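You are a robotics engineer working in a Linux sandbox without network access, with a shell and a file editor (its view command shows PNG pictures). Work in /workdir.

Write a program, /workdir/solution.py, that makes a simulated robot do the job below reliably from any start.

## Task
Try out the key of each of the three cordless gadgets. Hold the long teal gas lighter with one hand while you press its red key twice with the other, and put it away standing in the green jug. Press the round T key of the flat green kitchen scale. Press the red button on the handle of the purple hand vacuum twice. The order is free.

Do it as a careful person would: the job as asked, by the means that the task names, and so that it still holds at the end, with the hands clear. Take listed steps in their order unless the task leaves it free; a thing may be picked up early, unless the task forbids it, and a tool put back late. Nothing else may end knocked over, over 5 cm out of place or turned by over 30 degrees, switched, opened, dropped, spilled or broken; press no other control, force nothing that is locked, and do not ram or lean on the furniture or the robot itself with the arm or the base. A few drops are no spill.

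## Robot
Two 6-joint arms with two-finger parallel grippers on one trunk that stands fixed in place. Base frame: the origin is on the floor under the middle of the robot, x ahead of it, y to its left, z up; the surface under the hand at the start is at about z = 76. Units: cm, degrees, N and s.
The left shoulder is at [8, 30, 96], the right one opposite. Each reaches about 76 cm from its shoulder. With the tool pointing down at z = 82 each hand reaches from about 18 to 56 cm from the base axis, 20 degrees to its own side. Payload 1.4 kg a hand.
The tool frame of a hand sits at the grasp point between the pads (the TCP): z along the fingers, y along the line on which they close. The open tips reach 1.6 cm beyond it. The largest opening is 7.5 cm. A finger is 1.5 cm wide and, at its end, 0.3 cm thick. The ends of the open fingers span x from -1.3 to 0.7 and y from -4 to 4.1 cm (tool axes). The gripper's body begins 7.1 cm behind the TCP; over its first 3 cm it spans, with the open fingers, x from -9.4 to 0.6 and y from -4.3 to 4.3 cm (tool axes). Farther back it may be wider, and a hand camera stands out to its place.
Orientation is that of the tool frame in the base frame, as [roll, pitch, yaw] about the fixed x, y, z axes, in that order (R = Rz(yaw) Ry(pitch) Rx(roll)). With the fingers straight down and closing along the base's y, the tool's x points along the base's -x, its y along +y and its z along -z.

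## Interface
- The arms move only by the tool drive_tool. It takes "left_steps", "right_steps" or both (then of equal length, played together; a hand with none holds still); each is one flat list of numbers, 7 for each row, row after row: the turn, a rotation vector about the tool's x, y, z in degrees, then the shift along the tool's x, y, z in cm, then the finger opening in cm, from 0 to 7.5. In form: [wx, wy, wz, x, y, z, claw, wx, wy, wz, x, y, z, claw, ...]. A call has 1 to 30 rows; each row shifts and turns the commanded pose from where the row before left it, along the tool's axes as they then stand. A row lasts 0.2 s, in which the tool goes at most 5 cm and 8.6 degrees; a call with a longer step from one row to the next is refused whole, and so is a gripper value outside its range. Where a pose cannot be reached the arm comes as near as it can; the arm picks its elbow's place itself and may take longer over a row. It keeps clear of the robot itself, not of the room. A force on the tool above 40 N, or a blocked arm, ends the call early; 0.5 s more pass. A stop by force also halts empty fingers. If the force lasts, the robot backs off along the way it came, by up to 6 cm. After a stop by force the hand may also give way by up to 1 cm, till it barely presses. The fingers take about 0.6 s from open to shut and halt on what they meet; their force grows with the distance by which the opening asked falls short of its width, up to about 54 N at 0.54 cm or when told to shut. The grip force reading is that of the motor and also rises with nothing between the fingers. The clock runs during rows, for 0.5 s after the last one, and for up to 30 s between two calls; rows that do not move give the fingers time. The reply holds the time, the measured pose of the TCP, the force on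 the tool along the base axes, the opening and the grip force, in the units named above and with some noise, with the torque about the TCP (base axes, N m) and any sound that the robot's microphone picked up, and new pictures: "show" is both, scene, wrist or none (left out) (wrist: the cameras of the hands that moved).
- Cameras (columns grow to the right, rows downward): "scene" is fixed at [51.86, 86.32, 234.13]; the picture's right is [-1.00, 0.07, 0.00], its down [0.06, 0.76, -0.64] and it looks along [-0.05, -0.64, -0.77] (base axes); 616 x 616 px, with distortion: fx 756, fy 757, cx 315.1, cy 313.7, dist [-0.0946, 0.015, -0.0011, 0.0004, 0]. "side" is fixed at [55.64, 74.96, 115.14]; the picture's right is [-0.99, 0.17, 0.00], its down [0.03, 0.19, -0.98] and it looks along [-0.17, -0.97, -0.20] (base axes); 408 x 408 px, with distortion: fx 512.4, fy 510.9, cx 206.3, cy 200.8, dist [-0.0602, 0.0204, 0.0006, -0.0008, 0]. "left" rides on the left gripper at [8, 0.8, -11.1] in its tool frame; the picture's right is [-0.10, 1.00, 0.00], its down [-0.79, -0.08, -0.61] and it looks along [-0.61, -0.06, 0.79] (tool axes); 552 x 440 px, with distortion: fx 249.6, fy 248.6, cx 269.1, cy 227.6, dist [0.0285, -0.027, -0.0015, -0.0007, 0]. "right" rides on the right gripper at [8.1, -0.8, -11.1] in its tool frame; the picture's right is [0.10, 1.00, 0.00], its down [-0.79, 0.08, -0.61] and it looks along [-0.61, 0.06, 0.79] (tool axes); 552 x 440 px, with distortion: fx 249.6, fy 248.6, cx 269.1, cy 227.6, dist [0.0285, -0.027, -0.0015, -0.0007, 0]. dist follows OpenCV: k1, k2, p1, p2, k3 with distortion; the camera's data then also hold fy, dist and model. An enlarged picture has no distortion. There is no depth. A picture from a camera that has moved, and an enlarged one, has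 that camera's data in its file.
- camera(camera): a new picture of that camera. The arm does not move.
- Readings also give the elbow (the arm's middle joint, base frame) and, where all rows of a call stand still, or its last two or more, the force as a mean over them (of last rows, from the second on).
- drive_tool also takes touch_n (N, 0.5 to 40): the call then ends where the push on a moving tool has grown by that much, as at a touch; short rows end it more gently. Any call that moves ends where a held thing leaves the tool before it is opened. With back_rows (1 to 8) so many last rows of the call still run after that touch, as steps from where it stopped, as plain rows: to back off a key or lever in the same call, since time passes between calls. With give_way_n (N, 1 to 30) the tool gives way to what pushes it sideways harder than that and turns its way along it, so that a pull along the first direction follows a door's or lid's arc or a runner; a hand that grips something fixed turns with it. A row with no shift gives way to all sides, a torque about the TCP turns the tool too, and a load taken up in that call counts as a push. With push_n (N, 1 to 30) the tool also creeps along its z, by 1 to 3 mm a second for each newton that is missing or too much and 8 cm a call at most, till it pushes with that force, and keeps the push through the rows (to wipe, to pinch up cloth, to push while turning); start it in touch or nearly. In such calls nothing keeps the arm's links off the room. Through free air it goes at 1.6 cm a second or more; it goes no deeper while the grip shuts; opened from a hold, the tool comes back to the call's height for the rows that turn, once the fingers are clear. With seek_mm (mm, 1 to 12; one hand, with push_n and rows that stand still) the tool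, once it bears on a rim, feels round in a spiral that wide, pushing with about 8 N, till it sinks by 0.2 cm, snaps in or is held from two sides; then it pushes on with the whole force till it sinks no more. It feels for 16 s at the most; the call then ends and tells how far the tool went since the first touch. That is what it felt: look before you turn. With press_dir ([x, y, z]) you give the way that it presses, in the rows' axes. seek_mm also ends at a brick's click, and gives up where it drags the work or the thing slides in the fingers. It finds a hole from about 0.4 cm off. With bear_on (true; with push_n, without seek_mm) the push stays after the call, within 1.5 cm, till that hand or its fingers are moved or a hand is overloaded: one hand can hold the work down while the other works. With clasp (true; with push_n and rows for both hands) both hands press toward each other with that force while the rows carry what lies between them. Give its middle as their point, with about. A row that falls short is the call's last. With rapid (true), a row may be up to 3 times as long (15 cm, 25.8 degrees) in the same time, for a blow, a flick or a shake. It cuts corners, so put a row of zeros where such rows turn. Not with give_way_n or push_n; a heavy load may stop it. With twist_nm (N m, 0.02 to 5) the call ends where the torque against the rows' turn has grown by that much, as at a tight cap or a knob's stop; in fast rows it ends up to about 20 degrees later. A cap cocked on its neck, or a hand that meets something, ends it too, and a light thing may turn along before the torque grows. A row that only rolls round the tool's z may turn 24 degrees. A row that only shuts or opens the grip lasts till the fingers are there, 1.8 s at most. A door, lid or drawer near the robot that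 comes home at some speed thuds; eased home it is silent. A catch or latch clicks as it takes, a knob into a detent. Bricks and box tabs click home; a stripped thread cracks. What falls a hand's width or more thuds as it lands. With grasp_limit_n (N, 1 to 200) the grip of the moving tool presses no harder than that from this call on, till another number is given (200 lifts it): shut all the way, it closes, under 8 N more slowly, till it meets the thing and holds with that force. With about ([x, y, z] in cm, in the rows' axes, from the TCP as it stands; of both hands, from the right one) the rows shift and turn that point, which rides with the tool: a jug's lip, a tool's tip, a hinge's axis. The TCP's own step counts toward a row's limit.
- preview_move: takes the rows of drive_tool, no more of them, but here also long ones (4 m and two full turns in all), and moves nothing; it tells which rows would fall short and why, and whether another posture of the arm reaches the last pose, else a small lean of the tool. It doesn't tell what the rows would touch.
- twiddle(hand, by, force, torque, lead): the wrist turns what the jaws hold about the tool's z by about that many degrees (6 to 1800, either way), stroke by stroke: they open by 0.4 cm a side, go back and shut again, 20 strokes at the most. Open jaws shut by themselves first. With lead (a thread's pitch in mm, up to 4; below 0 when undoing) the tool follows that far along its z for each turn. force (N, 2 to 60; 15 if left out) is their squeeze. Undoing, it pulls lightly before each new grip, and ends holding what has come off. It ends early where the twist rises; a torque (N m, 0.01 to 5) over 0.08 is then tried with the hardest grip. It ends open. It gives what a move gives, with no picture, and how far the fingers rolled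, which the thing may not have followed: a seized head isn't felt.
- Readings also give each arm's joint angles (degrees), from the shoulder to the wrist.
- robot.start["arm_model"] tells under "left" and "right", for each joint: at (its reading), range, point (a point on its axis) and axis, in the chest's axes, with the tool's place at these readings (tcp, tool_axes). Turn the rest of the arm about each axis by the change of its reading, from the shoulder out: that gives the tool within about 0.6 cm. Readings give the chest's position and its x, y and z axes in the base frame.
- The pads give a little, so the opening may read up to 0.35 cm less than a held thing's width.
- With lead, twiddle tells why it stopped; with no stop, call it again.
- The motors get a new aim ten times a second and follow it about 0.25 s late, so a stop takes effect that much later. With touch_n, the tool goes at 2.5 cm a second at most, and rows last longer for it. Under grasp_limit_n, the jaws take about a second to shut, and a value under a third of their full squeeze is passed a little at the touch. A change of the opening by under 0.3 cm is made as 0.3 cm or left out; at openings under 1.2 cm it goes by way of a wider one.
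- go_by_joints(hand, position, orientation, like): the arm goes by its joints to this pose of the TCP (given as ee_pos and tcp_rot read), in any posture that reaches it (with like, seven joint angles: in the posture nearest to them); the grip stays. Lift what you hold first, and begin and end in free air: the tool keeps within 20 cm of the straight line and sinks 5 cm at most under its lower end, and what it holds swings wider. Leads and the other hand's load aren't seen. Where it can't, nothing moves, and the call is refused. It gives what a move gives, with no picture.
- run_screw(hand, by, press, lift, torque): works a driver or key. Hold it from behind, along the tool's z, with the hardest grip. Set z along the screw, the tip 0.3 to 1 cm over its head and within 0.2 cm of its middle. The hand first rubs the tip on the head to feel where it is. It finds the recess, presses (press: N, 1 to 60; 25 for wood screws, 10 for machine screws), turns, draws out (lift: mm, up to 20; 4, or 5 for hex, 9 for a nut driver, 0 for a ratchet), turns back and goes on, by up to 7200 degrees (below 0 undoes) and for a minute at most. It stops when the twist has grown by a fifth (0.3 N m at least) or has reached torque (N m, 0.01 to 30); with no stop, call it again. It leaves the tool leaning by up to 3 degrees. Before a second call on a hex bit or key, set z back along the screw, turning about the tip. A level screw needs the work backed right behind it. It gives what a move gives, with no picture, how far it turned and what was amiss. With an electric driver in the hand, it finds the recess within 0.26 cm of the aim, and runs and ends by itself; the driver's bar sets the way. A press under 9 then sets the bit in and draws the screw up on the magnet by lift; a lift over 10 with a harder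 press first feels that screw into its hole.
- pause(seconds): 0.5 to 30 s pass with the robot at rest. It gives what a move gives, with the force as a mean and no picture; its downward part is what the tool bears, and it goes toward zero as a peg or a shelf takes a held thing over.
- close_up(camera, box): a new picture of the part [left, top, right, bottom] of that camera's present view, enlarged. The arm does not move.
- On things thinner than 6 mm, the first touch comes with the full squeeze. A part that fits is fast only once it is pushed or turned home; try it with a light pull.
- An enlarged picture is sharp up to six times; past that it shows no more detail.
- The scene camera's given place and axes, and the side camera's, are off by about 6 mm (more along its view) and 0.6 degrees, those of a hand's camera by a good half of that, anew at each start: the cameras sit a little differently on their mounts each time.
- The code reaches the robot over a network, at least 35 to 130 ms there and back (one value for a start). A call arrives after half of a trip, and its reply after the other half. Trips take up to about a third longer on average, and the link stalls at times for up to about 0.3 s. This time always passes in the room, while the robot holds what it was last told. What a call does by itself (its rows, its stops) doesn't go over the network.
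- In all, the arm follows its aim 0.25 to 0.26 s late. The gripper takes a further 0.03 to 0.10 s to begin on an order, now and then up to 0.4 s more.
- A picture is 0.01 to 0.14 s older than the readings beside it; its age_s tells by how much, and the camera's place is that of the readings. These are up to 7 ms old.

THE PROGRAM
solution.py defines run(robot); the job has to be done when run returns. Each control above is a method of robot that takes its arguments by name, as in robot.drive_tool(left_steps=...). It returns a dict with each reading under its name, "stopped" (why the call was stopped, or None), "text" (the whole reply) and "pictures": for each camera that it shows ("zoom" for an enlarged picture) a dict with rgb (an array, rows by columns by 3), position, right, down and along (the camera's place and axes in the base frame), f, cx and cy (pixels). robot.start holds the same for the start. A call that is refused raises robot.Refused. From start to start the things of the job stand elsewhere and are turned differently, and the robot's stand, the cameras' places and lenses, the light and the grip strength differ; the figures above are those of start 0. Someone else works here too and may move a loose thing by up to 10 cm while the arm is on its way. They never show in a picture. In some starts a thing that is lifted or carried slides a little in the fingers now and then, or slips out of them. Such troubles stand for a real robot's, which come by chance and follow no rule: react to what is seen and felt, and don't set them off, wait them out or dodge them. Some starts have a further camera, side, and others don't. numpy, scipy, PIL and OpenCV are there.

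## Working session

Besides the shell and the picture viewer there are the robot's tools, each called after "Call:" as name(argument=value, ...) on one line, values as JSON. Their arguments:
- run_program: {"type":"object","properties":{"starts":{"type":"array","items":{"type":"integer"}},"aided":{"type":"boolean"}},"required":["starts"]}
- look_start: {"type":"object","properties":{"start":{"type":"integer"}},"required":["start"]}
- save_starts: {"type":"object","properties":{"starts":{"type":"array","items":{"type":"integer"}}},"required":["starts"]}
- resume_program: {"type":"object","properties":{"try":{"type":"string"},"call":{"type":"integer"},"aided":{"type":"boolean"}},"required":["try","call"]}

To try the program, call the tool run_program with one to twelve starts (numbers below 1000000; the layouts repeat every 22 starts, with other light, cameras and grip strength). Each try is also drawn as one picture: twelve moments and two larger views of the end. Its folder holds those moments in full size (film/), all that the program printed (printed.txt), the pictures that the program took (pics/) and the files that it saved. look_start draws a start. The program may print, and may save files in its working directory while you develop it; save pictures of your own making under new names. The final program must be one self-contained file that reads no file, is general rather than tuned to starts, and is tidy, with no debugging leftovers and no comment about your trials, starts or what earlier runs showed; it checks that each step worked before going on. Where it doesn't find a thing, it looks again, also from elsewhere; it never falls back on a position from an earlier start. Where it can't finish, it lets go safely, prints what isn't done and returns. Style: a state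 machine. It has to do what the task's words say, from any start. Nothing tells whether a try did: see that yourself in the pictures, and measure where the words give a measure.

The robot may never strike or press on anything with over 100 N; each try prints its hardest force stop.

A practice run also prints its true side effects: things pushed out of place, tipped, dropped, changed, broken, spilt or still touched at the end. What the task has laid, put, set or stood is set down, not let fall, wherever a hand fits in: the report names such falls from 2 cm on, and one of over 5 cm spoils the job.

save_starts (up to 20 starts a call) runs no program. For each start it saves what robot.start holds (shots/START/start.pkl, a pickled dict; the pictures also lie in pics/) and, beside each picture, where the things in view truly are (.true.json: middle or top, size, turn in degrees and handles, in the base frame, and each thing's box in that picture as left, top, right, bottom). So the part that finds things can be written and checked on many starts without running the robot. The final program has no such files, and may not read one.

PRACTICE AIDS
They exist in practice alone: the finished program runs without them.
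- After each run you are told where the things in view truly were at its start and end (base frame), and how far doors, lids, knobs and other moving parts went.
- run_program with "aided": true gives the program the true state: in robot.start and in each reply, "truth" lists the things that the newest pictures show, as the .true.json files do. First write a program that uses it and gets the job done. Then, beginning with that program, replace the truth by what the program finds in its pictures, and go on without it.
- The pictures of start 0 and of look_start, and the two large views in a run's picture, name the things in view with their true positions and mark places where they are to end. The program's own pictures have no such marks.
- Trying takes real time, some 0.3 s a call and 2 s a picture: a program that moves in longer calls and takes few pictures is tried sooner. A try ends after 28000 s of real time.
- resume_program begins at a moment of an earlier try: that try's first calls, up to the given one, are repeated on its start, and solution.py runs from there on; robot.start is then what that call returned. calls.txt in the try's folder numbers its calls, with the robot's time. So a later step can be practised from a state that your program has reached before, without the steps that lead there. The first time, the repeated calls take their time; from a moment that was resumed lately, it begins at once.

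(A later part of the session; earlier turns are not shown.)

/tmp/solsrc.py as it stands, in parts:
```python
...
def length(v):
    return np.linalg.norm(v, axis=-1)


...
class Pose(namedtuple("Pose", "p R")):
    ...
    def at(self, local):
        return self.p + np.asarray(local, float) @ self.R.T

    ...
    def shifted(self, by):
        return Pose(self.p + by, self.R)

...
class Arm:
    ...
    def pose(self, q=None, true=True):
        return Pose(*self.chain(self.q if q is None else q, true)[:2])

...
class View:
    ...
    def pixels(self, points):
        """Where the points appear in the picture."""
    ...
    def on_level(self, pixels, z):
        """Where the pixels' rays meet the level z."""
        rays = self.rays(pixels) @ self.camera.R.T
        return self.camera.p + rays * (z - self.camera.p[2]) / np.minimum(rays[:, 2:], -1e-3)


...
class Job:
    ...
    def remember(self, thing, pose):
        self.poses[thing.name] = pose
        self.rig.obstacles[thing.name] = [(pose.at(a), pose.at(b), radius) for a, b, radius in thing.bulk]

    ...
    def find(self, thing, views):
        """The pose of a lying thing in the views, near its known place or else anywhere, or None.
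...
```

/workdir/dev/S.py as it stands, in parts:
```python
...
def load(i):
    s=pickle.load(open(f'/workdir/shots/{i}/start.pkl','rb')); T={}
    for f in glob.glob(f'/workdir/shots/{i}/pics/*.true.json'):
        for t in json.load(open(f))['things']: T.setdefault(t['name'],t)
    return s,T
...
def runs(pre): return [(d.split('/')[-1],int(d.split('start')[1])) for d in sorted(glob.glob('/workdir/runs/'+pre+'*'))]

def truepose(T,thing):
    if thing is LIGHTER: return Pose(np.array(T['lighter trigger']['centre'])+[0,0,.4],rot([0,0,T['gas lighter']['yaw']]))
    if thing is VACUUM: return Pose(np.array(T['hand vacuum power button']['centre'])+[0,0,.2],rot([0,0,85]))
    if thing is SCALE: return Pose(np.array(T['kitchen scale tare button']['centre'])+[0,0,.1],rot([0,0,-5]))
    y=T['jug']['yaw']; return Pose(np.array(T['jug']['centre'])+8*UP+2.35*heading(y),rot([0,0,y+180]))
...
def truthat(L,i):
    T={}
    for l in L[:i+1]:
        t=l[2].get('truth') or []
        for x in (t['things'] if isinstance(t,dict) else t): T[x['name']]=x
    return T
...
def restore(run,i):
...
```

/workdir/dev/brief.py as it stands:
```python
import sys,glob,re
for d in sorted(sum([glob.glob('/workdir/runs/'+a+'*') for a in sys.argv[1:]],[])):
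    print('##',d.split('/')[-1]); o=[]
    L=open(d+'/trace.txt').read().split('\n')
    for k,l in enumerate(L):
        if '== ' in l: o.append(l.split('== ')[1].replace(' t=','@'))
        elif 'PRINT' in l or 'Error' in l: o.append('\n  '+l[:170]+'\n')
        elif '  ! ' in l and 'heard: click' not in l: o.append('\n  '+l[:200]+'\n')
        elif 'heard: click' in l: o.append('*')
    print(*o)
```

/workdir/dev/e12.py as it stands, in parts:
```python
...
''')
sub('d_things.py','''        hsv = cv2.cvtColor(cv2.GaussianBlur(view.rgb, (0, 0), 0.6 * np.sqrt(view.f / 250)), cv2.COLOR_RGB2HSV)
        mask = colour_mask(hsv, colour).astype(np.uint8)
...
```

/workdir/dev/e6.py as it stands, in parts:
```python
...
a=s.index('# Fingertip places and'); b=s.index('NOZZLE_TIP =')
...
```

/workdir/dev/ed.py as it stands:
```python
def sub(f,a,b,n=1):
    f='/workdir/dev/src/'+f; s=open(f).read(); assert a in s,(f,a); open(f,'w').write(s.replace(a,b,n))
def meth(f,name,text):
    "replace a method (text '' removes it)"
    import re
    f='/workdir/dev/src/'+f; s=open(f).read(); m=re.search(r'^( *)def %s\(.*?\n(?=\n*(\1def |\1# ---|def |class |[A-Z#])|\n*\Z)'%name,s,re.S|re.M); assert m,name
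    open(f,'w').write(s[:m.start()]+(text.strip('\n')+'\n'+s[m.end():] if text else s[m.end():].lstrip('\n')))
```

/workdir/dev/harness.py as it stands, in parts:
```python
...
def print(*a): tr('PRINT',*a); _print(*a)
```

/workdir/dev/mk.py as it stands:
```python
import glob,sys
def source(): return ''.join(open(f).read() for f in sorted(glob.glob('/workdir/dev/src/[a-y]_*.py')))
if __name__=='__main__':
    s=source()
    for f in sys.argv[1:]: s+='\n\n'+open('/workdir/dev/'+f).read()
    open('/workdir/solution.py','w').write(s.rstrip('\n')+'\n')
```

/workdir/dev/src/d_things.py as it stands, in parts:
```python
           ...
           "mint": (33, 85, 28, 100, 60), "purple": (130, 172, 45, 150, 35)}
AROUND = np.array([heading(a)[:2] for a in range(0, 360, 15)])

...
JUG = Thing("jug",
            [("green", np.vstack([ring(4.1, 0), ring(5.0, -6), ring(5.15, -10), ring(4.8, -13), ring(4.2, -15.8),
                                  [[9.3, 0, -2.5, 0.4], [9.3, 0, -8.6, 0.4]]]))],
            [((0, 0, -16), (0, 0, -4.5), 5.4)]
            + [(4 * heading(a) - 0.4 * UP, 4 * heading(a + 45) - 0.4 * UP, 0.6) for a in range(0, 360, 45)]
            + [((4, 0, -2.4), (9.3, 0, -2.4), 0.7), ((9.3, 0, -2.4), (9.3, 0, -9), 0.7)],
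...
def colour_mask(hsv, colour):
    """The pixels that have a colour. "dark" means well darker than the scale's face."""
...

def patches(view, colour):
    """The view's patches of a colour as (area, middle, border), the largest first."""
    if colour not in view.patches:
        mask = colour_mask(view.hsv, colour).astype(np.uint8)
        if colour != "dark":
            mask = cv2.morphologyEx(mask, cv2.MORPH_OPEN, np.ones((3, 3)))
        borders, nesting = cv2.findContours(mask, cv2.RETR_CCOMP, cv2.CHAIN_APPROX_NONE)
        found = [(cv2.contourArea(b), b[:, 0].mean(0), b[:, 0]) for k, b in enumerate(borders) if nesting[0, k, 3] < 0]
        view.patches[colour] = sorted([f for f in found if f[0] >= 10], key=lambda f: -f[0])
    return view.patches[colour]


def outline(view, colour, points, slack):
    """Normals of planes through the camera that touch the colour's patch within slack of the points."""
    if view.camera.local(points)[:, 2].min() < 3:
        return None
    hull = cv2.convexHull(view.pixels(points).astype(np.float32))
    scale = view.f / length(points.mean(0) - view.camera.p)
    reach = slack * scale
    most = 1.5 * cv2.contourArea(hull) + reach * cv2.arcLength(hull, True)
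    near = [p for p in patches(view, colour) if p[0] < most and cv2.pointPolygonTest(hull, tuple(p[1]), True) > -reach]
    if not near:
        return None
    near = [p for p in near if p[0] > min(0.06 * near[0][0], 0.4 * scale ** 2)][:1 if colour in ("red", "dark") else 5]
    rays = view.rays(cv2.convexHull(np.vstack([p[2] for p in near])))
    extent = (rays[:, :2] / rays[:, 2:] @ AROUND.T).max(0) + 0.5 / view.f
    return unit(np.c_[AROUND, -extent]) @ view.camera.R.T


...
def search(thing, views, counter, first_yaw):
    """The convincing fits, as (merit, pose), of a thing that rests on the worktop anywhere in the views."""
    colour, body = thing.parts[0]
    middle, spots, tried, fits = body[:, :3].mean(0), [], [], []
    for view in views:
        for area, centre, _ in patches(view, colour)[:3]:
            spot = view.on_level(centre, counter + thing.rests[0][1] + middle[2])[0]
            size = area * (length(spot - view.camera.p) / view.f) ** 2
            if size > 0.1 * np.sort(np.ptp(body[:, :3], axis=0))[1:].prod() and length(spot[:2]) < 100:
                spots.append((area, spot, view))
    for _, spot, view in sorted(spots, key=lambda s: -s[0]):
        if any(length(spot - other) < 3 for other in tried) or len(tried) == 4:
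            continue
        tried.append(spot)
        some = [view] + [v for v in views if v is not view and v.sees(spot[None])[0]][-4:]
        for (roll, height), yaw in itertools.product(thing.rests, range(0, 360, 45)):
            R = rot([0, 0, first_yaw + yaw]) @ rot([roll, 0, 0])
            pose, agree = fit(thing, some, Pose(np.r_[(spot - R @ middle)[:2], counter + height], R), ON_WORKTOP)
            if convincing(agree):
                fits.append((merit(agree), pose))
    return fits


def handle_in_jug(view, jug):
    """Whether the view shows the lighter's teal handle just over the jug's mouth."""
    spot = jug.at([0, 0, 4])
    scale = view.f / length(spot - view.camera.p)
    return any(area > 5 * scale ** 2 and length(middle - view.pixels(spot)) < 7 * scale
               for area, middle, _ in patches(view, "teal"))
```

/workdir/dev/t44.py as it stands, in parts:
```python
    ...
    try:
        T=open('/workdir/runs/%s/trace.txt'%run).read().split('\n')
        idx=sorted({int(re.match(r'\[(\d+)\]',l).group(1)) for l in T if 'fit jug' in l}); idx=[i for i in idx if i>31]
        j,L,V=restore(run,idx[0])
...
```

```bash
cd /workdir/dev; cp -r src src_029; cat > e13.py <<'EOF'
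from ed import *
meth('d_things.py','patches','''
def patches(view, colour):
    """The view's patches of a colour, the largest first."""
    if colour not in view.patches:
        mask = colour_mask(view.hsv, colour).astype(np.uint8)
        if colour != "dark":
            mask = cv2.morphologyEx(mask, cv2.MORPH_OPEN, np.ones((3, 3)))
        borders, nesting = cv2.findContours(mask, cv2.RETR_CCOMP, cv2.CHAIN_APPROX_NONE)
        outer = [b[:, 0] for k, b in enumerate(borders) if nesting[0, k, 3] < 0 and cv2.contourArea(b) >= 10]
        labels = cv2.connectedComponents(mask)[1]
        light = np.bincount(labels.ravel(), view.hsv[..., 2].ravel()) / np.maximum(np.bincount(labels.ravel()), 1)
        found = [Patch(cv2.contourArea(b), b.mean(0), b, light[labels[b[0, 1], b[0, 0]]]) for b in outer]
        view.patches[colour] = sorted(found, key=lambda patch: -patch.area)
    return view.patches[colour]
''')
sub('d_things.py','''AROUND = np.array''','''Patch = namedtuple("Patch", "area middle border brightness")
AROUND = np.array''')
sub('d_things.py','''    near = [p for p in patches(view, colour) if p[0] < most and cv2.pointPolygonTest(hull, tuple(p[1]), True) > -reach]
    if not near:
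        return None
    near = [p for p in near if p[0] > min(0.06 * near[0][0], 0.4 * scale ** 2)][:1 if colour in ("red", "dark") else 5]
    rays = view.rays(cv2.convexHull(np.vstack([p[2] for p in near])))
''','''    near = [patch for patch in patches(view, colour)
            if patch.area < most and cv2.pointPolygonTest(hull, tuple(patch.middle), True) > -reach]
    if not near:
        return None
    near = [patch for patch in near if patch.area > min(0.06 * near[0].area, 0.4 * scale ** 2)]
    if colour == "green":                        # leave out the jug's dim reflection in the worktop
        near = [patch for patch in near if patch.brightness > 0.5 * near[0].brightness]
    borders = [patch.border for patch in near[:1 if colour in ("red", "dark") else 5]]
    rays = view.rays(cv2.convexHull(np.vstack(borders)))
''')
sub('d_things.py','''        for area, centre, _ in patches(view, colour)[:3]:
            spot = view.on_level(centre, counter + thing.rests[0][1] + middle[2])[0]
            size = area * (length(spot - view.camera.p) / view.f) ** 2
''','''        for patch in patches(view, colour)[:3]:
            spot = view.on_level(patch.middle, counter + thing.rests[0][1] + middle[2])[0]
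            size = patch.area * (length(spot - view.camera.p) / view.f) ** 2
''')
sub('d_things.py','spots.append((area, spot, view))','spots.append((patch.area, spot, view))')
sub('d_things.py','''    return any(area > 5 * scale ** 2 and length(middle - view.pixels(spot)) < 7 * scale
               for area, middle, _ in patches(view, "teal"))''','''    return any(patch.area > 5 * scale ** 2 and length(patch.middle - view.pixels(spot)) < 7 * scale
               for patch in patches(view, "teal"))''')
EOF
python3 e13.py; grep -n "patches(" src/*.py; awk 'length>120{print FILENAME": "FNR": "length}' src/*.py
cat > t45.py <<'EOF'
# every jug look of earlier runs with the present find, starting from the true pose's neighbourhood as the run had it
from S import *
import re
E=[]
for run,n in sum([runs(a) for a in sys.argv[1:]],[]):
    if n in (119,122) or run[:3]=='025' and n in (43,44) or run[:3]=='026' and n in(44,7): continue
    try:
        T=open('/workdir/runs/%s/trace.txt'%run).read().split('\n')
        idx=sorted({int(re.match(r'\[(\d+)\]',l).group(1)) for l in T if 'fit jug' in l}); idx=[i for i in idx if i>31]
        j,L,V=restore(run,idx[-1])
    except Exception as e: continue
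    load_=[a.load for a in j.rig.arms]; out=[]
    TT=truthat(L,idx[-1]); tp=truepose(TT if 'jug' in TT else load(n%22)[1],JUG); j.remember(JUG,tp.shifted([.3,-.3,0]))
    for i in idx:
        if i not in V: continue
        v=V[i]; v.loads=np.vstack([np.c_[a.pose(v.postures[a]).at(a.load[:,:3]),a.load[:,3]] for a in j.rig.arms]) if v.arm.hand=='left' else np.zeros((0,4))
        p=j.find(JUG,[v]); e=99 if p is None else length((p.p-tp.p)[:2]); E.append(e)
        if e>1.0: out.append((i,v.arm.hand,None if p is None else (p.p-tp.p).round(1)[:2].tolist()))
    if out: print(run,out,flush=True)
print(len(E),np.percentile(E,[50,90,98]))
EOF
export OMP_NUM_THREADS=1 OPENBLAS_NUM_THREADS=1; (timeout 550 python3 t45.py 029 027 026 025 024 > /tmp/a.txt 2>&1 &) ; timeout 550 python3 t45.py 023 022 021 020 019 > /tmp/b.txt 2>&1; sleep 25; cat /tmp/a.txt /tmp/b.txt
```

```text
src/d_things.py:70:def patches(view, colour):
src/d_things.py:93:    near = [patch for patch in patches(view, colour)
src/d_things.py:176:        for patch in patches(view, colour)[:3]:
src/d_things.py:199:               for patch in patches(view, "teal"))
027_start110 [(70, 'right', None), (128, 'left', None)]
117 [0.47 0.76 0.87]
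020_start20 [(185, 'left', [-0.9, 2.5])]
128 [0.43 0.76 0.94]
```

```bash
cd /workdir/dev; python3 mk.py harness.py
```

```text
(no output)
```

Call:
run_program(starts=[125,126,127,128,129,130,131], aided=false)

```text
start 125: the program ran to its end; ended at 276 s after 163 calls; force stops 0; side effects: none; picture: runs/030_start125/film.png
truly, at the start (base frame, cm): gas lighter middle [49.9, -28.1, 77.5], turned 72.0 degrees; lighter trigger middle [48.6, -31.9, 79.4], slid to -0.0 (shut 0.0, open 0.4); jug middle [56.2, -50.8, 84.0], turned -95.0 degrees; kitchen scale tare button middle [47.5, -2.4, 77.4], slid to -0.0 (shut 0.0, open 0.2); hand vacuum power button middle [66.3, -29.9, 91.2], slid to -0.0 (shut 0.0, open 0.2); coffee machine middle [65.7, 37.7, 87.6], turned -95.0 degrees; hand vacuum middle [67.0, -21.9, 83.6], turned -95.0 degrees; kitchen scale middle [54.0, 1.0, 76.6], turned -95.0 degrees; water tank middle [75.7, 36.7, 86.7], turned -95.0 degrees; cup middle [52.9, -47.1, 58.5], turned -95.0 degrees; coffee machine cord middle [76.4, 27.6, 77.4]; toaster cancel button middle [63.1, 61.1, 79.8], slid to -0.0 (shut 0.0, open 0.2); coffee machine plug middle [81.0, 22.7, 86.0], turned -98.0 degrees; toaster browning dial middle [69.0, 60.1, 79.8], turned to 100.0 degrees (shut 0.0, open 250.0); sixth sideboard door middle [46.5, -17.4, 46.5], turned to 0.0 degrees (shut 0.0, open 95.0); fifth sideboard door middle [50.0, 19.7, 46.5], turned to 0.0 degrees (shut 0.0, open 95.0)
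truly, at the end (base frame, cm): gas lighter middle [55.7, -53.2, 88.0], turned -24.0 degrees; lighter trigger middle [53.0, -51.7, 91.2], slid to -0.0 (shut 0.0, open 0.4); jug middle [56.2, -50.8, 84.0], turned -95.0 degrees; kitchen scale tare button middle [47.5, -2.4, 77.4], slid to -0.0 (shut 0.0, open 0.2); hand vacuum power button middle [66.3, -29.9, 91.2], slid to -0.0 (shut 0.0, open 0.2); capsule lid middle [59.0, 38.3, 100.1], turned to -0.0 degrees (shut 0.0, open 100.0); coffee key middle [68.1, 33.9, 96.5], slid to -0.0 (shut 0.0, open 0.4); coffee machine middle [65.7, 37.7, 87.6], turned -95.0 degrees; hand vacuum middle [67.0, -21.9, 83.6], turned -95.0 degrees; kitchen scale middle [54.0, 1.0, 76.6], turned -95.0 degrees; water tank middle [75.7, 36.7, 86.7], turned -95.0 degrees
truly, parts that move: lighter trigger slides from 0 (shut) to 4 (open) mm: -0 at the start, -0 to 4 on the way, -0 at the end; kitchen scale tare button slides from 0 (shut) to 2 (open) mm: -0 at the start, -0 to 2 on the way, -0 at the end; hand vacuum power button slides from 0 (shut) to 2 (open) mm: -0 at the start, -0 to 2 on the way, -0 at the end; toaster cancel button slides from 0 (shut) to 2 (open) mm: -0 at the start, -0 to -0 on the way, -0 at the end; toaster browning dial turns from 0 (shut) to 250 (open) degrees: 100 at the start, 100 to 100 on the way, 100 at the end; sixth sideboard door turns from 0 (shut) to 95 (open) degrees: 0 at the start, 0 to 0 on the way, 0 at the end; fifth sideboard door turns from 0 (shut) to 95 (open) degrees: 0 at the start, 0 to 0 on the way, 0 at the end; capsule lid turns from 0 (shut) to 100 (open) degrees: -0 at the start, -0 to -0 on the way, -0 at the end

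start 126: the program ran to its end; ended at 299 s after 188 calls; force stops 0; side effects: none; picture: runs/030_start126/film.png
truly, at the start (base frame, cm): gas lighter middle [50.9, -18.2, 77.5], turned 97.0 degrees; lighter trigger middle [51.4, -22.2, 79.4], slid to -0.0 (shut 0.0, open 0.4); jug middle [53.0, -54.7, 84.0], turned 148.0 degrees; kitchen scale tare button middle [42.5, -0.8, 77.4], slid to -0.0 (shut 0.0, open 0.2); hand vacuum power button middle [61.3, -28.3, 91.2], slid to -0.0 (shut 0.0, open 0.2); hand vacuum middle [62.0, -20.3, 83.6], turned -95.0 degrees; capsule lid middle [54.0, 33.3, 100.1], turned to -0.0 degrees (shut 0.0, open 100.0); coffee machine middle [60.7, 32.7, 87.6], turned -95.0 degrees; coffee key middle [63.1, 28.9, 96.5], slid to -0.0 (shut 0.0, open 0.4); kitchen scale middle [49.0, 2.6, 76.6], turned -95.0 degrees; water tank middle [70.7, 31.7, 86.7], turned -95.0 degrees; sixth sideboard door middle [41.5, -22.4, 46.5], turned to 0.0 degrees (shut 0.0, open 95.0); coffee machine cord middle [71.4, 22.6, 77.4]
truly, at the end (base frame, cm): gas lighter middle [51.1, -53.6, 88.0], turned -26.0 degrees; lighter trigger middle [48.3, -52.2, 91.2], slid to -0.0 (shut 0.0, open 0.4); jug middle [53.0, -54.7, 84.0], turned 148.0 degrees; kitchen scale tare button middle [42.5, -0.8, 77.4], slid to -0.0 (shut 0.0, open 0.2); hand vacuum power button middle [61.3, -28.3, 91.2], slid to -0.0 (shut 0.0, open 0.2); capsule lid middle [54.0, 33.3, 100.1], turned to -0.0 degrees (shut 0.0, open 100.0); hand vacuum middle [62.0, -20.3, 83.6], turned -95.0 degrees; coffee machine middle [60.7, 32.7, 87.6], turned -95.0 degrees; coffee key middle [63.1, 28.9, 96.5], slid to -0.0 (shut 0.0, open 0.4); kitchen scale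 middle [49.0, 2.6, 76.6], turned -95.0 degrees
truly, parts that move: lighter trigger slides from 0 (shut) to 4 (open) mm: -0 at the start, -0 to 4 on the way, -0 at the end; kitchen scale tare button slides from 0 (shut) to 2 (open) mm: -0 at the start, -0 to 2 on the way, -0 at the end; hand vacuum power button slides from 0 (shut) to 2 (open) mm: -0 at the start, -0 to 2 on the way, -0 at the end; capsule lid turns from 0 (shut) to 100 (open) degrees: -0 at the start, -0 to -0 on the way, -0 at the end; coffee key slides from 0 (shut) to 4 (open) mm: -0 at the start, -0 to -0 on the way, -0 at the end; sixth sideboard door turns from 0 (shut) to 95 (open) degrees: 0 at the start, 0 to 0 on the way, 0 at the end; fifth sideboard door turns from 0 (shut) to 95 (open) degrees: 0 at the start, 0 to 0 on the way, 0 at the end; toaster cancel button slides from 0 (shut) to 2 (open) mm: -0 at the start, -0 to -0 on the way, -0 at the end

start 127: the program ran to its end; ended at 267 s after 163 calls; force stops 0; side effects: none; picture: runs/030_start127/film.png
truly, at the start (base frame, cm): gas lighter middle [49.0, -18.6, 77.5], turned 80.0 degrees; lighter trigger middle [48.3, -22.5, 79.4], slid to -0.0 (shut 0.0, open 0.4); jug middle [58.1, -52.8, 84.0], turned 70.0 degrees; kitchen scale tare button middle [42.5, 4.5, 77.4], slid to -0.0 (shut 0.0, open 0.2); hand vacuum power button middle [61.3, -23.0, 91.2], slid to -0.0 (shut 0.0, open 0.2); hand vacuum middle [62.0, -15.0, 83.6], turned -95.0 degrees; capsule lid middle [54.0, 38.3, 100.1], turned to -0.0 degrees (shut 0.0, open 100.0); coffee machine middle [60.7, 37.7, 87.6], turned -95.0 degrees; kitchen scale middle [49.0, 7.9, 76.6], turned -95.0 degrees; coffee key middle [63.1, 33.9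, 96.5], slid to -0.0 (shut 0.0, open 0.4); water tank middle [70.7, 36.7, 86.7], turned -95.0 degrees; toaster cancel button middle [58.1, 61.1, 79.8], slid to -0.0 (shut 0.0, open 0.2); coffee machine cord middle [71.4, 27.6, 77.4]; sixth sideboard door middle [41.5, -17.4, 46.5], turned to 0.0 degrees (shut 0.0, open 95.0)
truly, at the end (base frame, cm): gas lighter middle [58.9, -50.4, 88.0], turned -17.0 degrees; lighter trigger middle [55.9, -49.5, 91.2], slid to -0.0 (shut 0.0, open 0.4); jug middle [58.1, -52.8, 84.0], turned 70.0 degrees; kitchen scale tare button middle [42.5, 4.5, 77.4], slid to -0.0 (shut 0.0, open 0.2); hand vacuum power button middle [61.3, -23.0, 91.2], slid to -0.0 (shut 0.0, open 0.2); capsule lid middle [54.0, 38.3, 100.1], turned to -0.0 degrees (shut 0.0, open 100.0); hand vacuum middle [62.0, -15.0, 83.6], turned -95.0 degrees; coffee machine middle [60.7, 37.7, 87.6], turned -95.0 degrees; coffee key middle [63.1, 33.9, 96.5], slid to -0.0 (shut 0.0, open 0.4); kitchen scale middle [49.0, 7.9, 76.6], turned -95.0 degrees
truly, parts that move: lighter trigger slides from 0 (shut) to 4 (open) mm: -0 at the start, -0 to 4 on the way, -0 at the end; kitchen scale tare button slides from 0 (shut) to 2 (open) mm: -0 at the start, -0 to 2 on the way, -0 at the end; hand vacuum power button slides from 0 (shut) to 2 (open) mm: -0 at the start, -0 to 2 on the way, -0 at the end; capsule lid turns from 0 (shut) to 100 (open) degrees: -0 at the start, -0 to -0 on the way, -0 at the end; coffee key slides from 0 (shut) to 4 (open) mm: -0 at the start, -0 to -0 on the way, -0 at the end; toaster cancel button slides from 0 (shut) to 2 (open) mm: -0 at the start, -0 to -0 on the way, -0 at the end; sixth sideboard door turns from 0 (shut) to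 95 (open) degrees: 0 at the start, 0 to 0 on the way, 0 at the end; fifth sideboard door turns from 0 (shut) to 95 (open) degrees: 0 at the start, 0 to 0 on the way, 0 at the end

start 128: the program ran to its end; ended at 309 s after 193 calls; force stops 0; side effects: none; picture: runs/030_start128/film.png
truly, at the start (base frame, cm): gas lighter middle [50.0, -28.1, 77.5], turned 124.0 degrees; lighter trigger middle [52.3, -31.4, 79.4], slid to -0.0 (shut 0.0, open 0.4); jug middle [49.7, -51.5, 84.0], turned -109.0 degrees; kitchen scale tare button middle [47.5, 2.6, 77.4], slid to -0.0 (shut 0.0, open 0.2); hand vacuum power button middle [66.3, -24.9, 91.2], slid to -0.0 (shut 0.0, open 0.2); capsule lid middle [59.0, 38.3, 100.1], turned to -0.0 degrees (shut 0.0, open 100.0); coffee machine middle [65.7, 37.7, 87.6], turned -95.0 degrees; hand vacuum middle [67.0, -16.9, 83.6], turned -95.0 degrees; coffee key middle [68.1, 33.9, 96.5], slid to -0.0 (shut 0.0, open 0.4); kitchen scale middle [54.0, 6.0, 76.6], turned -95.0 degrees; water tank middle [75.7, 36.7, 86.7], turned -95.0 degrees; coffee machine cord middle [76.4, 27.6, 77.4]; toaster cancel button middle [63.1, 61.1, 79.8], slid to -0.0 (shut 0.0, open 0.2); coffee machine plug middle [81.0, 22.7, 86.0], turned -98.0 degrees; toaster browning dial middle [69.0, 60.1, 79.8], turned to 100.0 degrees (shut 0.0, open 250.0); sixth sideboard door middle [46.5, -17.4, 46.5], turned to 0.0 degrees (shut 0.0, open 95.0)
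truly, at the end (base frame, cm): gas lighter middle [48.8, -53.8, 88.0], turned -24.0 degrees; lighter trigger middle [46.0, -52.6, 91.2], slid to -0.0 (shut 0.0, open 0.4); jug middle [49.7, -51.5, 84.0], turned -109.0 degrees; kitchen scale tare button middle [47.5, 2.6, 77.4], slid to -0.0 (shut 0.0, open 0.2); hand vacuum power button middle [66.3, -24.9, 91.2], slid to -0.0 (shut 0.0, open 0.2); capsule lid middle [59.0, 38.3, 100.1], turned to -0.0 degrees (shut 0.0, open 100.0); coffee key middle [68.1, 33.9, 96.5], slid to -0.0 (shut 0.0, open 0.4); coffee machine middle [65.7, 37.7, 87.6], turned -95.0 degrees; hand vacuum middle [67.0, -16.9, 83.6], turned -95.0 degrees; kitchen scale middle [54.0, 6.0, 76.6], turned -95.0 degrees; water tank middle [75.7, 36.7, 86.7], turned -95.0 degrees
truly, parts that move: lighter trigger slides from 0 (shut) to 4 (open) mm: -0 at the start, -0 to 3.2 on the way, -0 at the end; kitchen scale tare button slides from 0 (shut) to 2 (open) mm: -0 at the start, -0 to 2 on the way, -0 at the end; hand vacuum power button slides from 0 (shut) to 2 (open) mm: -0 at the start, -0 to 2 on the way, -0 at the end; capsule lid turns from 0 (shut) to 100 (open) degrees: -0 at the start, -0 to -0 on the way, -0 at the end; coffee key slides from 0 (shut) to 4 (open) mm: -0 at the start, -0 to -0 on the way, -0 at the end; toaster cancel button slides from 0 (shut) to 2 (open) mm: -0 at the start, -0 to -0 on the way, -0 at the end; toaster browning dial turns from 0 (shut) to 250 (open) degrees: 100 at the start, 100 to 100 on the way, 100 at the end; sixth sideboard door turns from 0 (shut) to 95 (open) degrees: 0 at the start, 0 to 0 on the way, 0 at the end

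start 129: the program ran to its end; ended at 261 s after 159 calls; force stops 0; side effects: none; picture: runs/030_start129/film.png
truly, at the start (base frame, cm): gas lighter middle [47.9, -14.6, 77.5], turned 83.0 degrees; lighter trigger middle [47.4, -18.6, 79.4], slid to -0.0 (shut 0.0, open 0.4); jug middle [57.0, -53.4, 84.0], turned 105.0 degrees; kitchen scale tare button middle [42.5, 2.6, 77.4], slid to -0.0 (shut 0.0, open 0.2); hand vacuum power button middle [61.3, -24.9, 91.2], slid to -0.0 (shut 0.0, open 0.2); hand vacuum middle [62.0, -16.9, 83.6], turned -95.0 degrees; capsule lid middle [54.0, 38.3, 100.1], turned to -0.0 degrees (shut 0.0, open 100.0); coffee machine middle [60.7, 37.7, 87.6], turned -95.0 degrees; kitchen scale middle [49.0, 6.0, 76.6], turned -95.0 degrees; coffee key middle [63.1, 33.9, 96.5], slid to -0.0 (shut 0.0, open 0.4); water tank middle [70.7, 36.7, 86.7], turned -95.0 degrees; toaster cancel button middle [58.1, 61.1, 79.8], slid to -0.0 (shut 0.0, open 0.2); coffee machine cord middle [71.4, 27.6, 77.4]; sixth sideboard door middle [41.5, -17.4, 46.5], turned to 0.0 degrees (shut 0.0, open 95.0)
truly, at the end (base frame, cm): gas lighter middle [55.8, -51.2, 88.3], turned -21.0 degrees; lighter trigger middle [53.2, -50.4, 91.8], slid to -0.0 (shut 0.0, open 0.4); jug middle [57.0, -53.4, 84.0], turned 105.0 degrees; kitchen scale tare button middle [42.5, 2.6, 77.4], slid to -0.0 (shut 0.0, open 0.2); hand vacuum power button middle [61.3, -24.9, 91.2], slid to -0.0 (shut 0.0, open 0.2); capsule lid middle [54.0, 38.3, 100.1], turned to -0.0 degrees (shut 0.0, open 100.0); hand vacuum middle [62.0, -16.9, 83.6], turned -95.0 degrees; coffee machine middle [60.7, 37.7, 87.6], turned -95.0 degrees; coffee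 key middle [63.1, 33.9, 96.5], slid to -0.0 (shut 0.0, open 0.4); kitchen scale middle [49.0, 6.0, 76.6], turned -95.0 degrees
truly, parts that move: lighter trigger slides from 0 (shut) to 4 (open) mm: -0 at the start, -0 to 4 on the way, -0 at the end; kitchen scale tare button slides from 0 (shut) to 2 (open) mm: -0 at the start, -0 to 2 on the way, -0 at the end; hand vacuum power button slides from 0 (shut) to 2 (open) mm: -0 at the start, -0 to 2 on the way, -0 at the end; capsule lid turns from 0 (shut) to 100 (open) degrees: -0 at the start, -0 to -0 on the way, -0 at the end; coffee key slides from 0 (shut) to 4 (open) mm: -0 at the start, -0 to -0 on the way, -0 at the end; toaster cancel button slides from 0 (shut) to 2 (open) mm: -0 at the start, -0 to -0 on the way, -0 at the end; sixth sideboard door turns from 0 (shut) to 95 (open) degrees: 0 at the start, 0 to 0 on the way, 0 at the end; fifth sideboard door turns from 0 (shut) to 95 (open) degrees: 0 at the start, 0 to 0 on the way, 0 at the end

start 130: the program ran to its end; ended at 313 s after 191 calls; force stops 0; side effects: none; picture: runs/030_start130/film.png
truly, at the start (base frame, cm): gas lighter middle [55.4, -18.6, 77.5], turned 58.0 degrees; lighter trigger middle [53.3, -22.0, 79.4], slid to -0.0 (shut 0.0, open 0.4); jug middle [67.3, -50.1, 84.0], turned 93.0 degrees; kitchen scale tare button middle [52.5, 2.9, 77.4], slid to -0.0 (shut 0.0, open 0.2); hand vacuum power button middle [71.3, -24.6, 91.2], slid to -0.0 (shut 0.0, open 0.2); capsule lid middle [64.0, 38.3, 100.1], turned to -0.0 degrees (shut 0.0, open 100.0); coffee machine middle [70.7, 37.7, 87.6], turned -95.0 degrees; kitchen scale middle [59.0, 6.3, 76.6], turned -95.0 degrees; hand vacuum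 middle [72.0, -16.6, 83.6], turned -95.0 degrees; coffee key middle [73.1, 33.9, 96.5], slid to -0.0 (shut 0.0, open 0.4); cup middle [57.9, -47.1, 58.5], turned -95.0 degrees; water tank middle [80.7, 36.7, 86.7], turned -95.0 degrees; toaster cancel button middle [68.1, 61.1, 79.8], slid to -0.0 (shut 0.0, open 0.2); coffee machine cord middle [81.4, 27.6, 77.4]
truly, at the end (base frame, cm): gas lighter middle [67.1, -47.9, 88.0], turned -18.0 degrees; lighter trigger middle [64.1, -47.1, 91.1], slid to -0.0 (shut 0.0, open 0.4); jug middle [67.3, -50.1, 84.0], turned 93.0 degrees; kitchen scale tare button middle [52.5, 2.9, 77.4], slid to -0.0 (shut 0.0, open 0.2); hand vacuum power button middle [71.3, -24.6, 91.2], slid to -0.0 (shut 0.0, open 0.2); capsule lid middle [64.0, 38.3, 100.1], turned to -0.0 degrees (shut 0.0, open 100.0); coffee key middle [73.1, 33.9, 96.5], slid to -0.0 (shut 0.0, open 0.4); coffee machine middle [70.7, 37.7, 87.6], turned -95.0 degrees; kitchen scale middle [59.0, 6.3, 76.6], turned -95.0 degrees; hand vacuum middle [72.0, -16.6, 83.6], turned -95.0 degrees
truly, parts that move: lighter trigger slides from 0 (shut) to 4 (open) mm: -0 at the start, -0 to 4 on the way, -0 at the end; kitchen scale tare button slides from 0 (shut) to 2 (open) mm: -0 at the start, -0 to 2 on the way, -0 at the end; hand vacuum power button slides from 0 (shut) to 2 (open) mm: -0 at the start, -0 to 2 on the way, -0 at the end; capsule lid turns from 0 (shut) to 100 (open) degrees: -0 at the start, -0 to -0 on the way, -0 at the end; coffee key slides from 0 (shut) to 4 (open) mm: -0 at the start, -0 to -0 on the way, -0 at the end; toaster cancel button slides from 0 (shut) to 2 (open) mm: -0 at the start, -0 to -0 on the way, -0 at the end; fifth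 sideboard door turns from 0 (shut) to 95 (open) degrees: 0 at the start, 0 to 0 on the way, 0 at the end; sixth sideboard door turns from 0 (shut) to 95 (open) degrees: 0 at the start, 0 to 0 on the way, 0 at the end

start 131: the program ran to its end; ended at 264 s after 164 calls; force stops 0; side effects: none; picture: runs/030_start131/film.png
truly, at the start (base frame, cm): gas lighter middle [47.7, -23.6, 77.5], turned 87.0 degrees; lighter trigger middle [47.5, -27.6, 79.4], slid to -0.0 (shut 0.0, open 0.4); jug middle [55.5, -54.7, 84.0], turned -66.0 degrees; kitchen scale tare button middle [47.5, 3.4, 77.4], slid to -0.0 (shut 0.0, open 0.2); hand vacuum power button middle [66.3, -24.1, 91.2], slid to -0.0 (shut 0.0, open 0.2); capsule lid middle [59.0, 38.3, 100.1], turned to -0.0 degrees (shut 0.0, open 100.0); coffee machine middle [65.7, 37.7, 87.6], turned -95.0 degrees; kitchen scale middle [54.0, 6.8, 76.6], turned -95.0 degrees; coffee key middle [68.1, 33.9, 96.5], slid to -0.0 (shut 0.0, open 0.4); hand vacuum middle [67.0, -16.1, 83.6], turned -95.0 degrees; water tank middle [75.7, 36.7, 86.7], turned -95.0 degrees; coffee machine cord middle [76.4, 27.6, 77.4]; toaster cancel button middle [63.1, 61.1, 79.8], slid to -0.0 (shut 0.0, open 0.2); coffee machine plug middle [81.0, 22.7, 86.0], turned -98.0 degrees; toaster browning dial middle [69.0, 60.1, 79.8], turned to 100.0 degrees (shut 0.0, open 250.0); sixth sideboard door middle [46.5, -17.4, 46.5], turned to 0.0 degrees (shut 0.0, open 95.0)
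truly, at the end (base frame, cm): gas lighter middle [56.3, -56.7, 88.0], turned -29.0 degrees; lighter trigger middle [53.6, -55.0, 91.1], slid to -0.0 (shut 0.0, open 0.4); jug middle [55.5, -54.7, 84.0], turned -66.0 degrees; kitchen scale tare button middle [47.5, 3.4, 77.4], slid to -0.0 (shut 0.0, open 0.2); hand vacuum power button middle [66.3, -24.1, 91.2], slid to -0.0 (shut 0.0, open 0.2); capsule lid middle [59.0, 38.3, 100.1], turned to -0.0 degrees (shut 0.0, open 100.0); coffee key middle [68.1, 33.9, 96.5], slid to -0.0 (shut 0.0, open 0.4); coffee machine middle [65.7, 37.7, 87.6], turned -95.0 degrees; kitchen scale middle [54.0, 6.8, 76.6], turned -95.0 degrees; hand vacuum middle [67.0, -16.1, 83.6], turned -95.0 degrees; water tank middle [75.7, 36.7, 86.7], turned -95.0 degrees
truly, parts that move: lighter trigger slides from 0 (shut) to 4 (open) mm: -0 at the start, -0 to 3.6 on the way, -0 at the end; kitchen scale tare button slides from 0 (shut) to 2 (open) mm: -0 at the start, -0 to 2 on the way, -0 at the end; hand vacuum power button slides from 0 (shut) to 2 (open) mm: -0 at the start, -0 to 2 on the way, -0 at the end; capsule lid turns from 0 (shut) to 100 (open) degrees: -0 at the start, -0 to -0 on the way, -0 at the end; coffee key slides from 0 (shut) to 4 (open) mm: -0 at the start, -0 to -0 on the way, -0 at the end; toaster cancel button slides from 0 (shut) to 2 (open) mm: -0 at the start, -0 to -0 on the way, -0 at the end; toaster browning dial turns from 0 (shut) to 250 (open) degrees: 100 at the start, 100 to 100 on the way, 100 at the end; sixth sideboard door turns from 0 (shut) to 95 (open) degrees: 0 at the start, 0 to 0 on the way, 0 at the end
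```

```bash
cd /workdir/dev; python3 brief.py 030 | cut -c1-200; python3 mk.py; wc -l /workdir/solution.py; grep -n "open(\|pickle\|truth\|TRUTH\|debug\|start [0-9]" /workdir/solution.py; awk 'length>120' /workdir/solution.py; cp /workdir/solution.py /workdir/dev/final_031.py
```

```text
## 030_start125
survey@0 try_vacuum@37 * try_vacuum@66 * try_scale@84 * pick_up@111 try_lighter@155 * try_lighter@184 * stow@206 verify@261 finish@267
## 030_start126
survey@0 try_vacuum@36 * try_vacuum@62 * try_scale@78 * pick_up@103 shift@138 pick_up@151 try_lighter@181 * try_lighter@210 * stow@229 verify@284 finish@290
## 030_start127
survey@0 try_vacuum@36 * try_vacuum@64 * try_scale@80 * pick_up@108 try_lighter@151 * try_lighter@180 * stow@197 verify@253 finish@258
## 030_start128
survey@0 try_vacuum@35 * try_vacuum@64 * try_scale@81 * pick_up@106 shift@142 pick_up@157 try_lighter@191 * try_lighter@224 * stow@240 verify@295 finish@300
## 030_start129
survey@0 try_vacuum@36 * try_vacuum@63 * try_scale@80 * pick_up@106 try_lighter@143 * try_lighter@171 * stow@190 verify@247 finish@252
## 030_start130
survey@0 try_vacuum@37 * try_vacuum@71 * try_scale@87 * pick_up@114 shift@150 pick_up@164 try_lighter@195 * try_lighter@225 * stow@243 verify@300 finish@305
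## 030_start131
survey@0 try_vacuum@36 * try_vacuum@64 * try_scale@81 * pick_up@107 try_lighter@146 * try_lighter@176 * stow@194 verify@250 finish@255
1433 /workdir/solution.py
```

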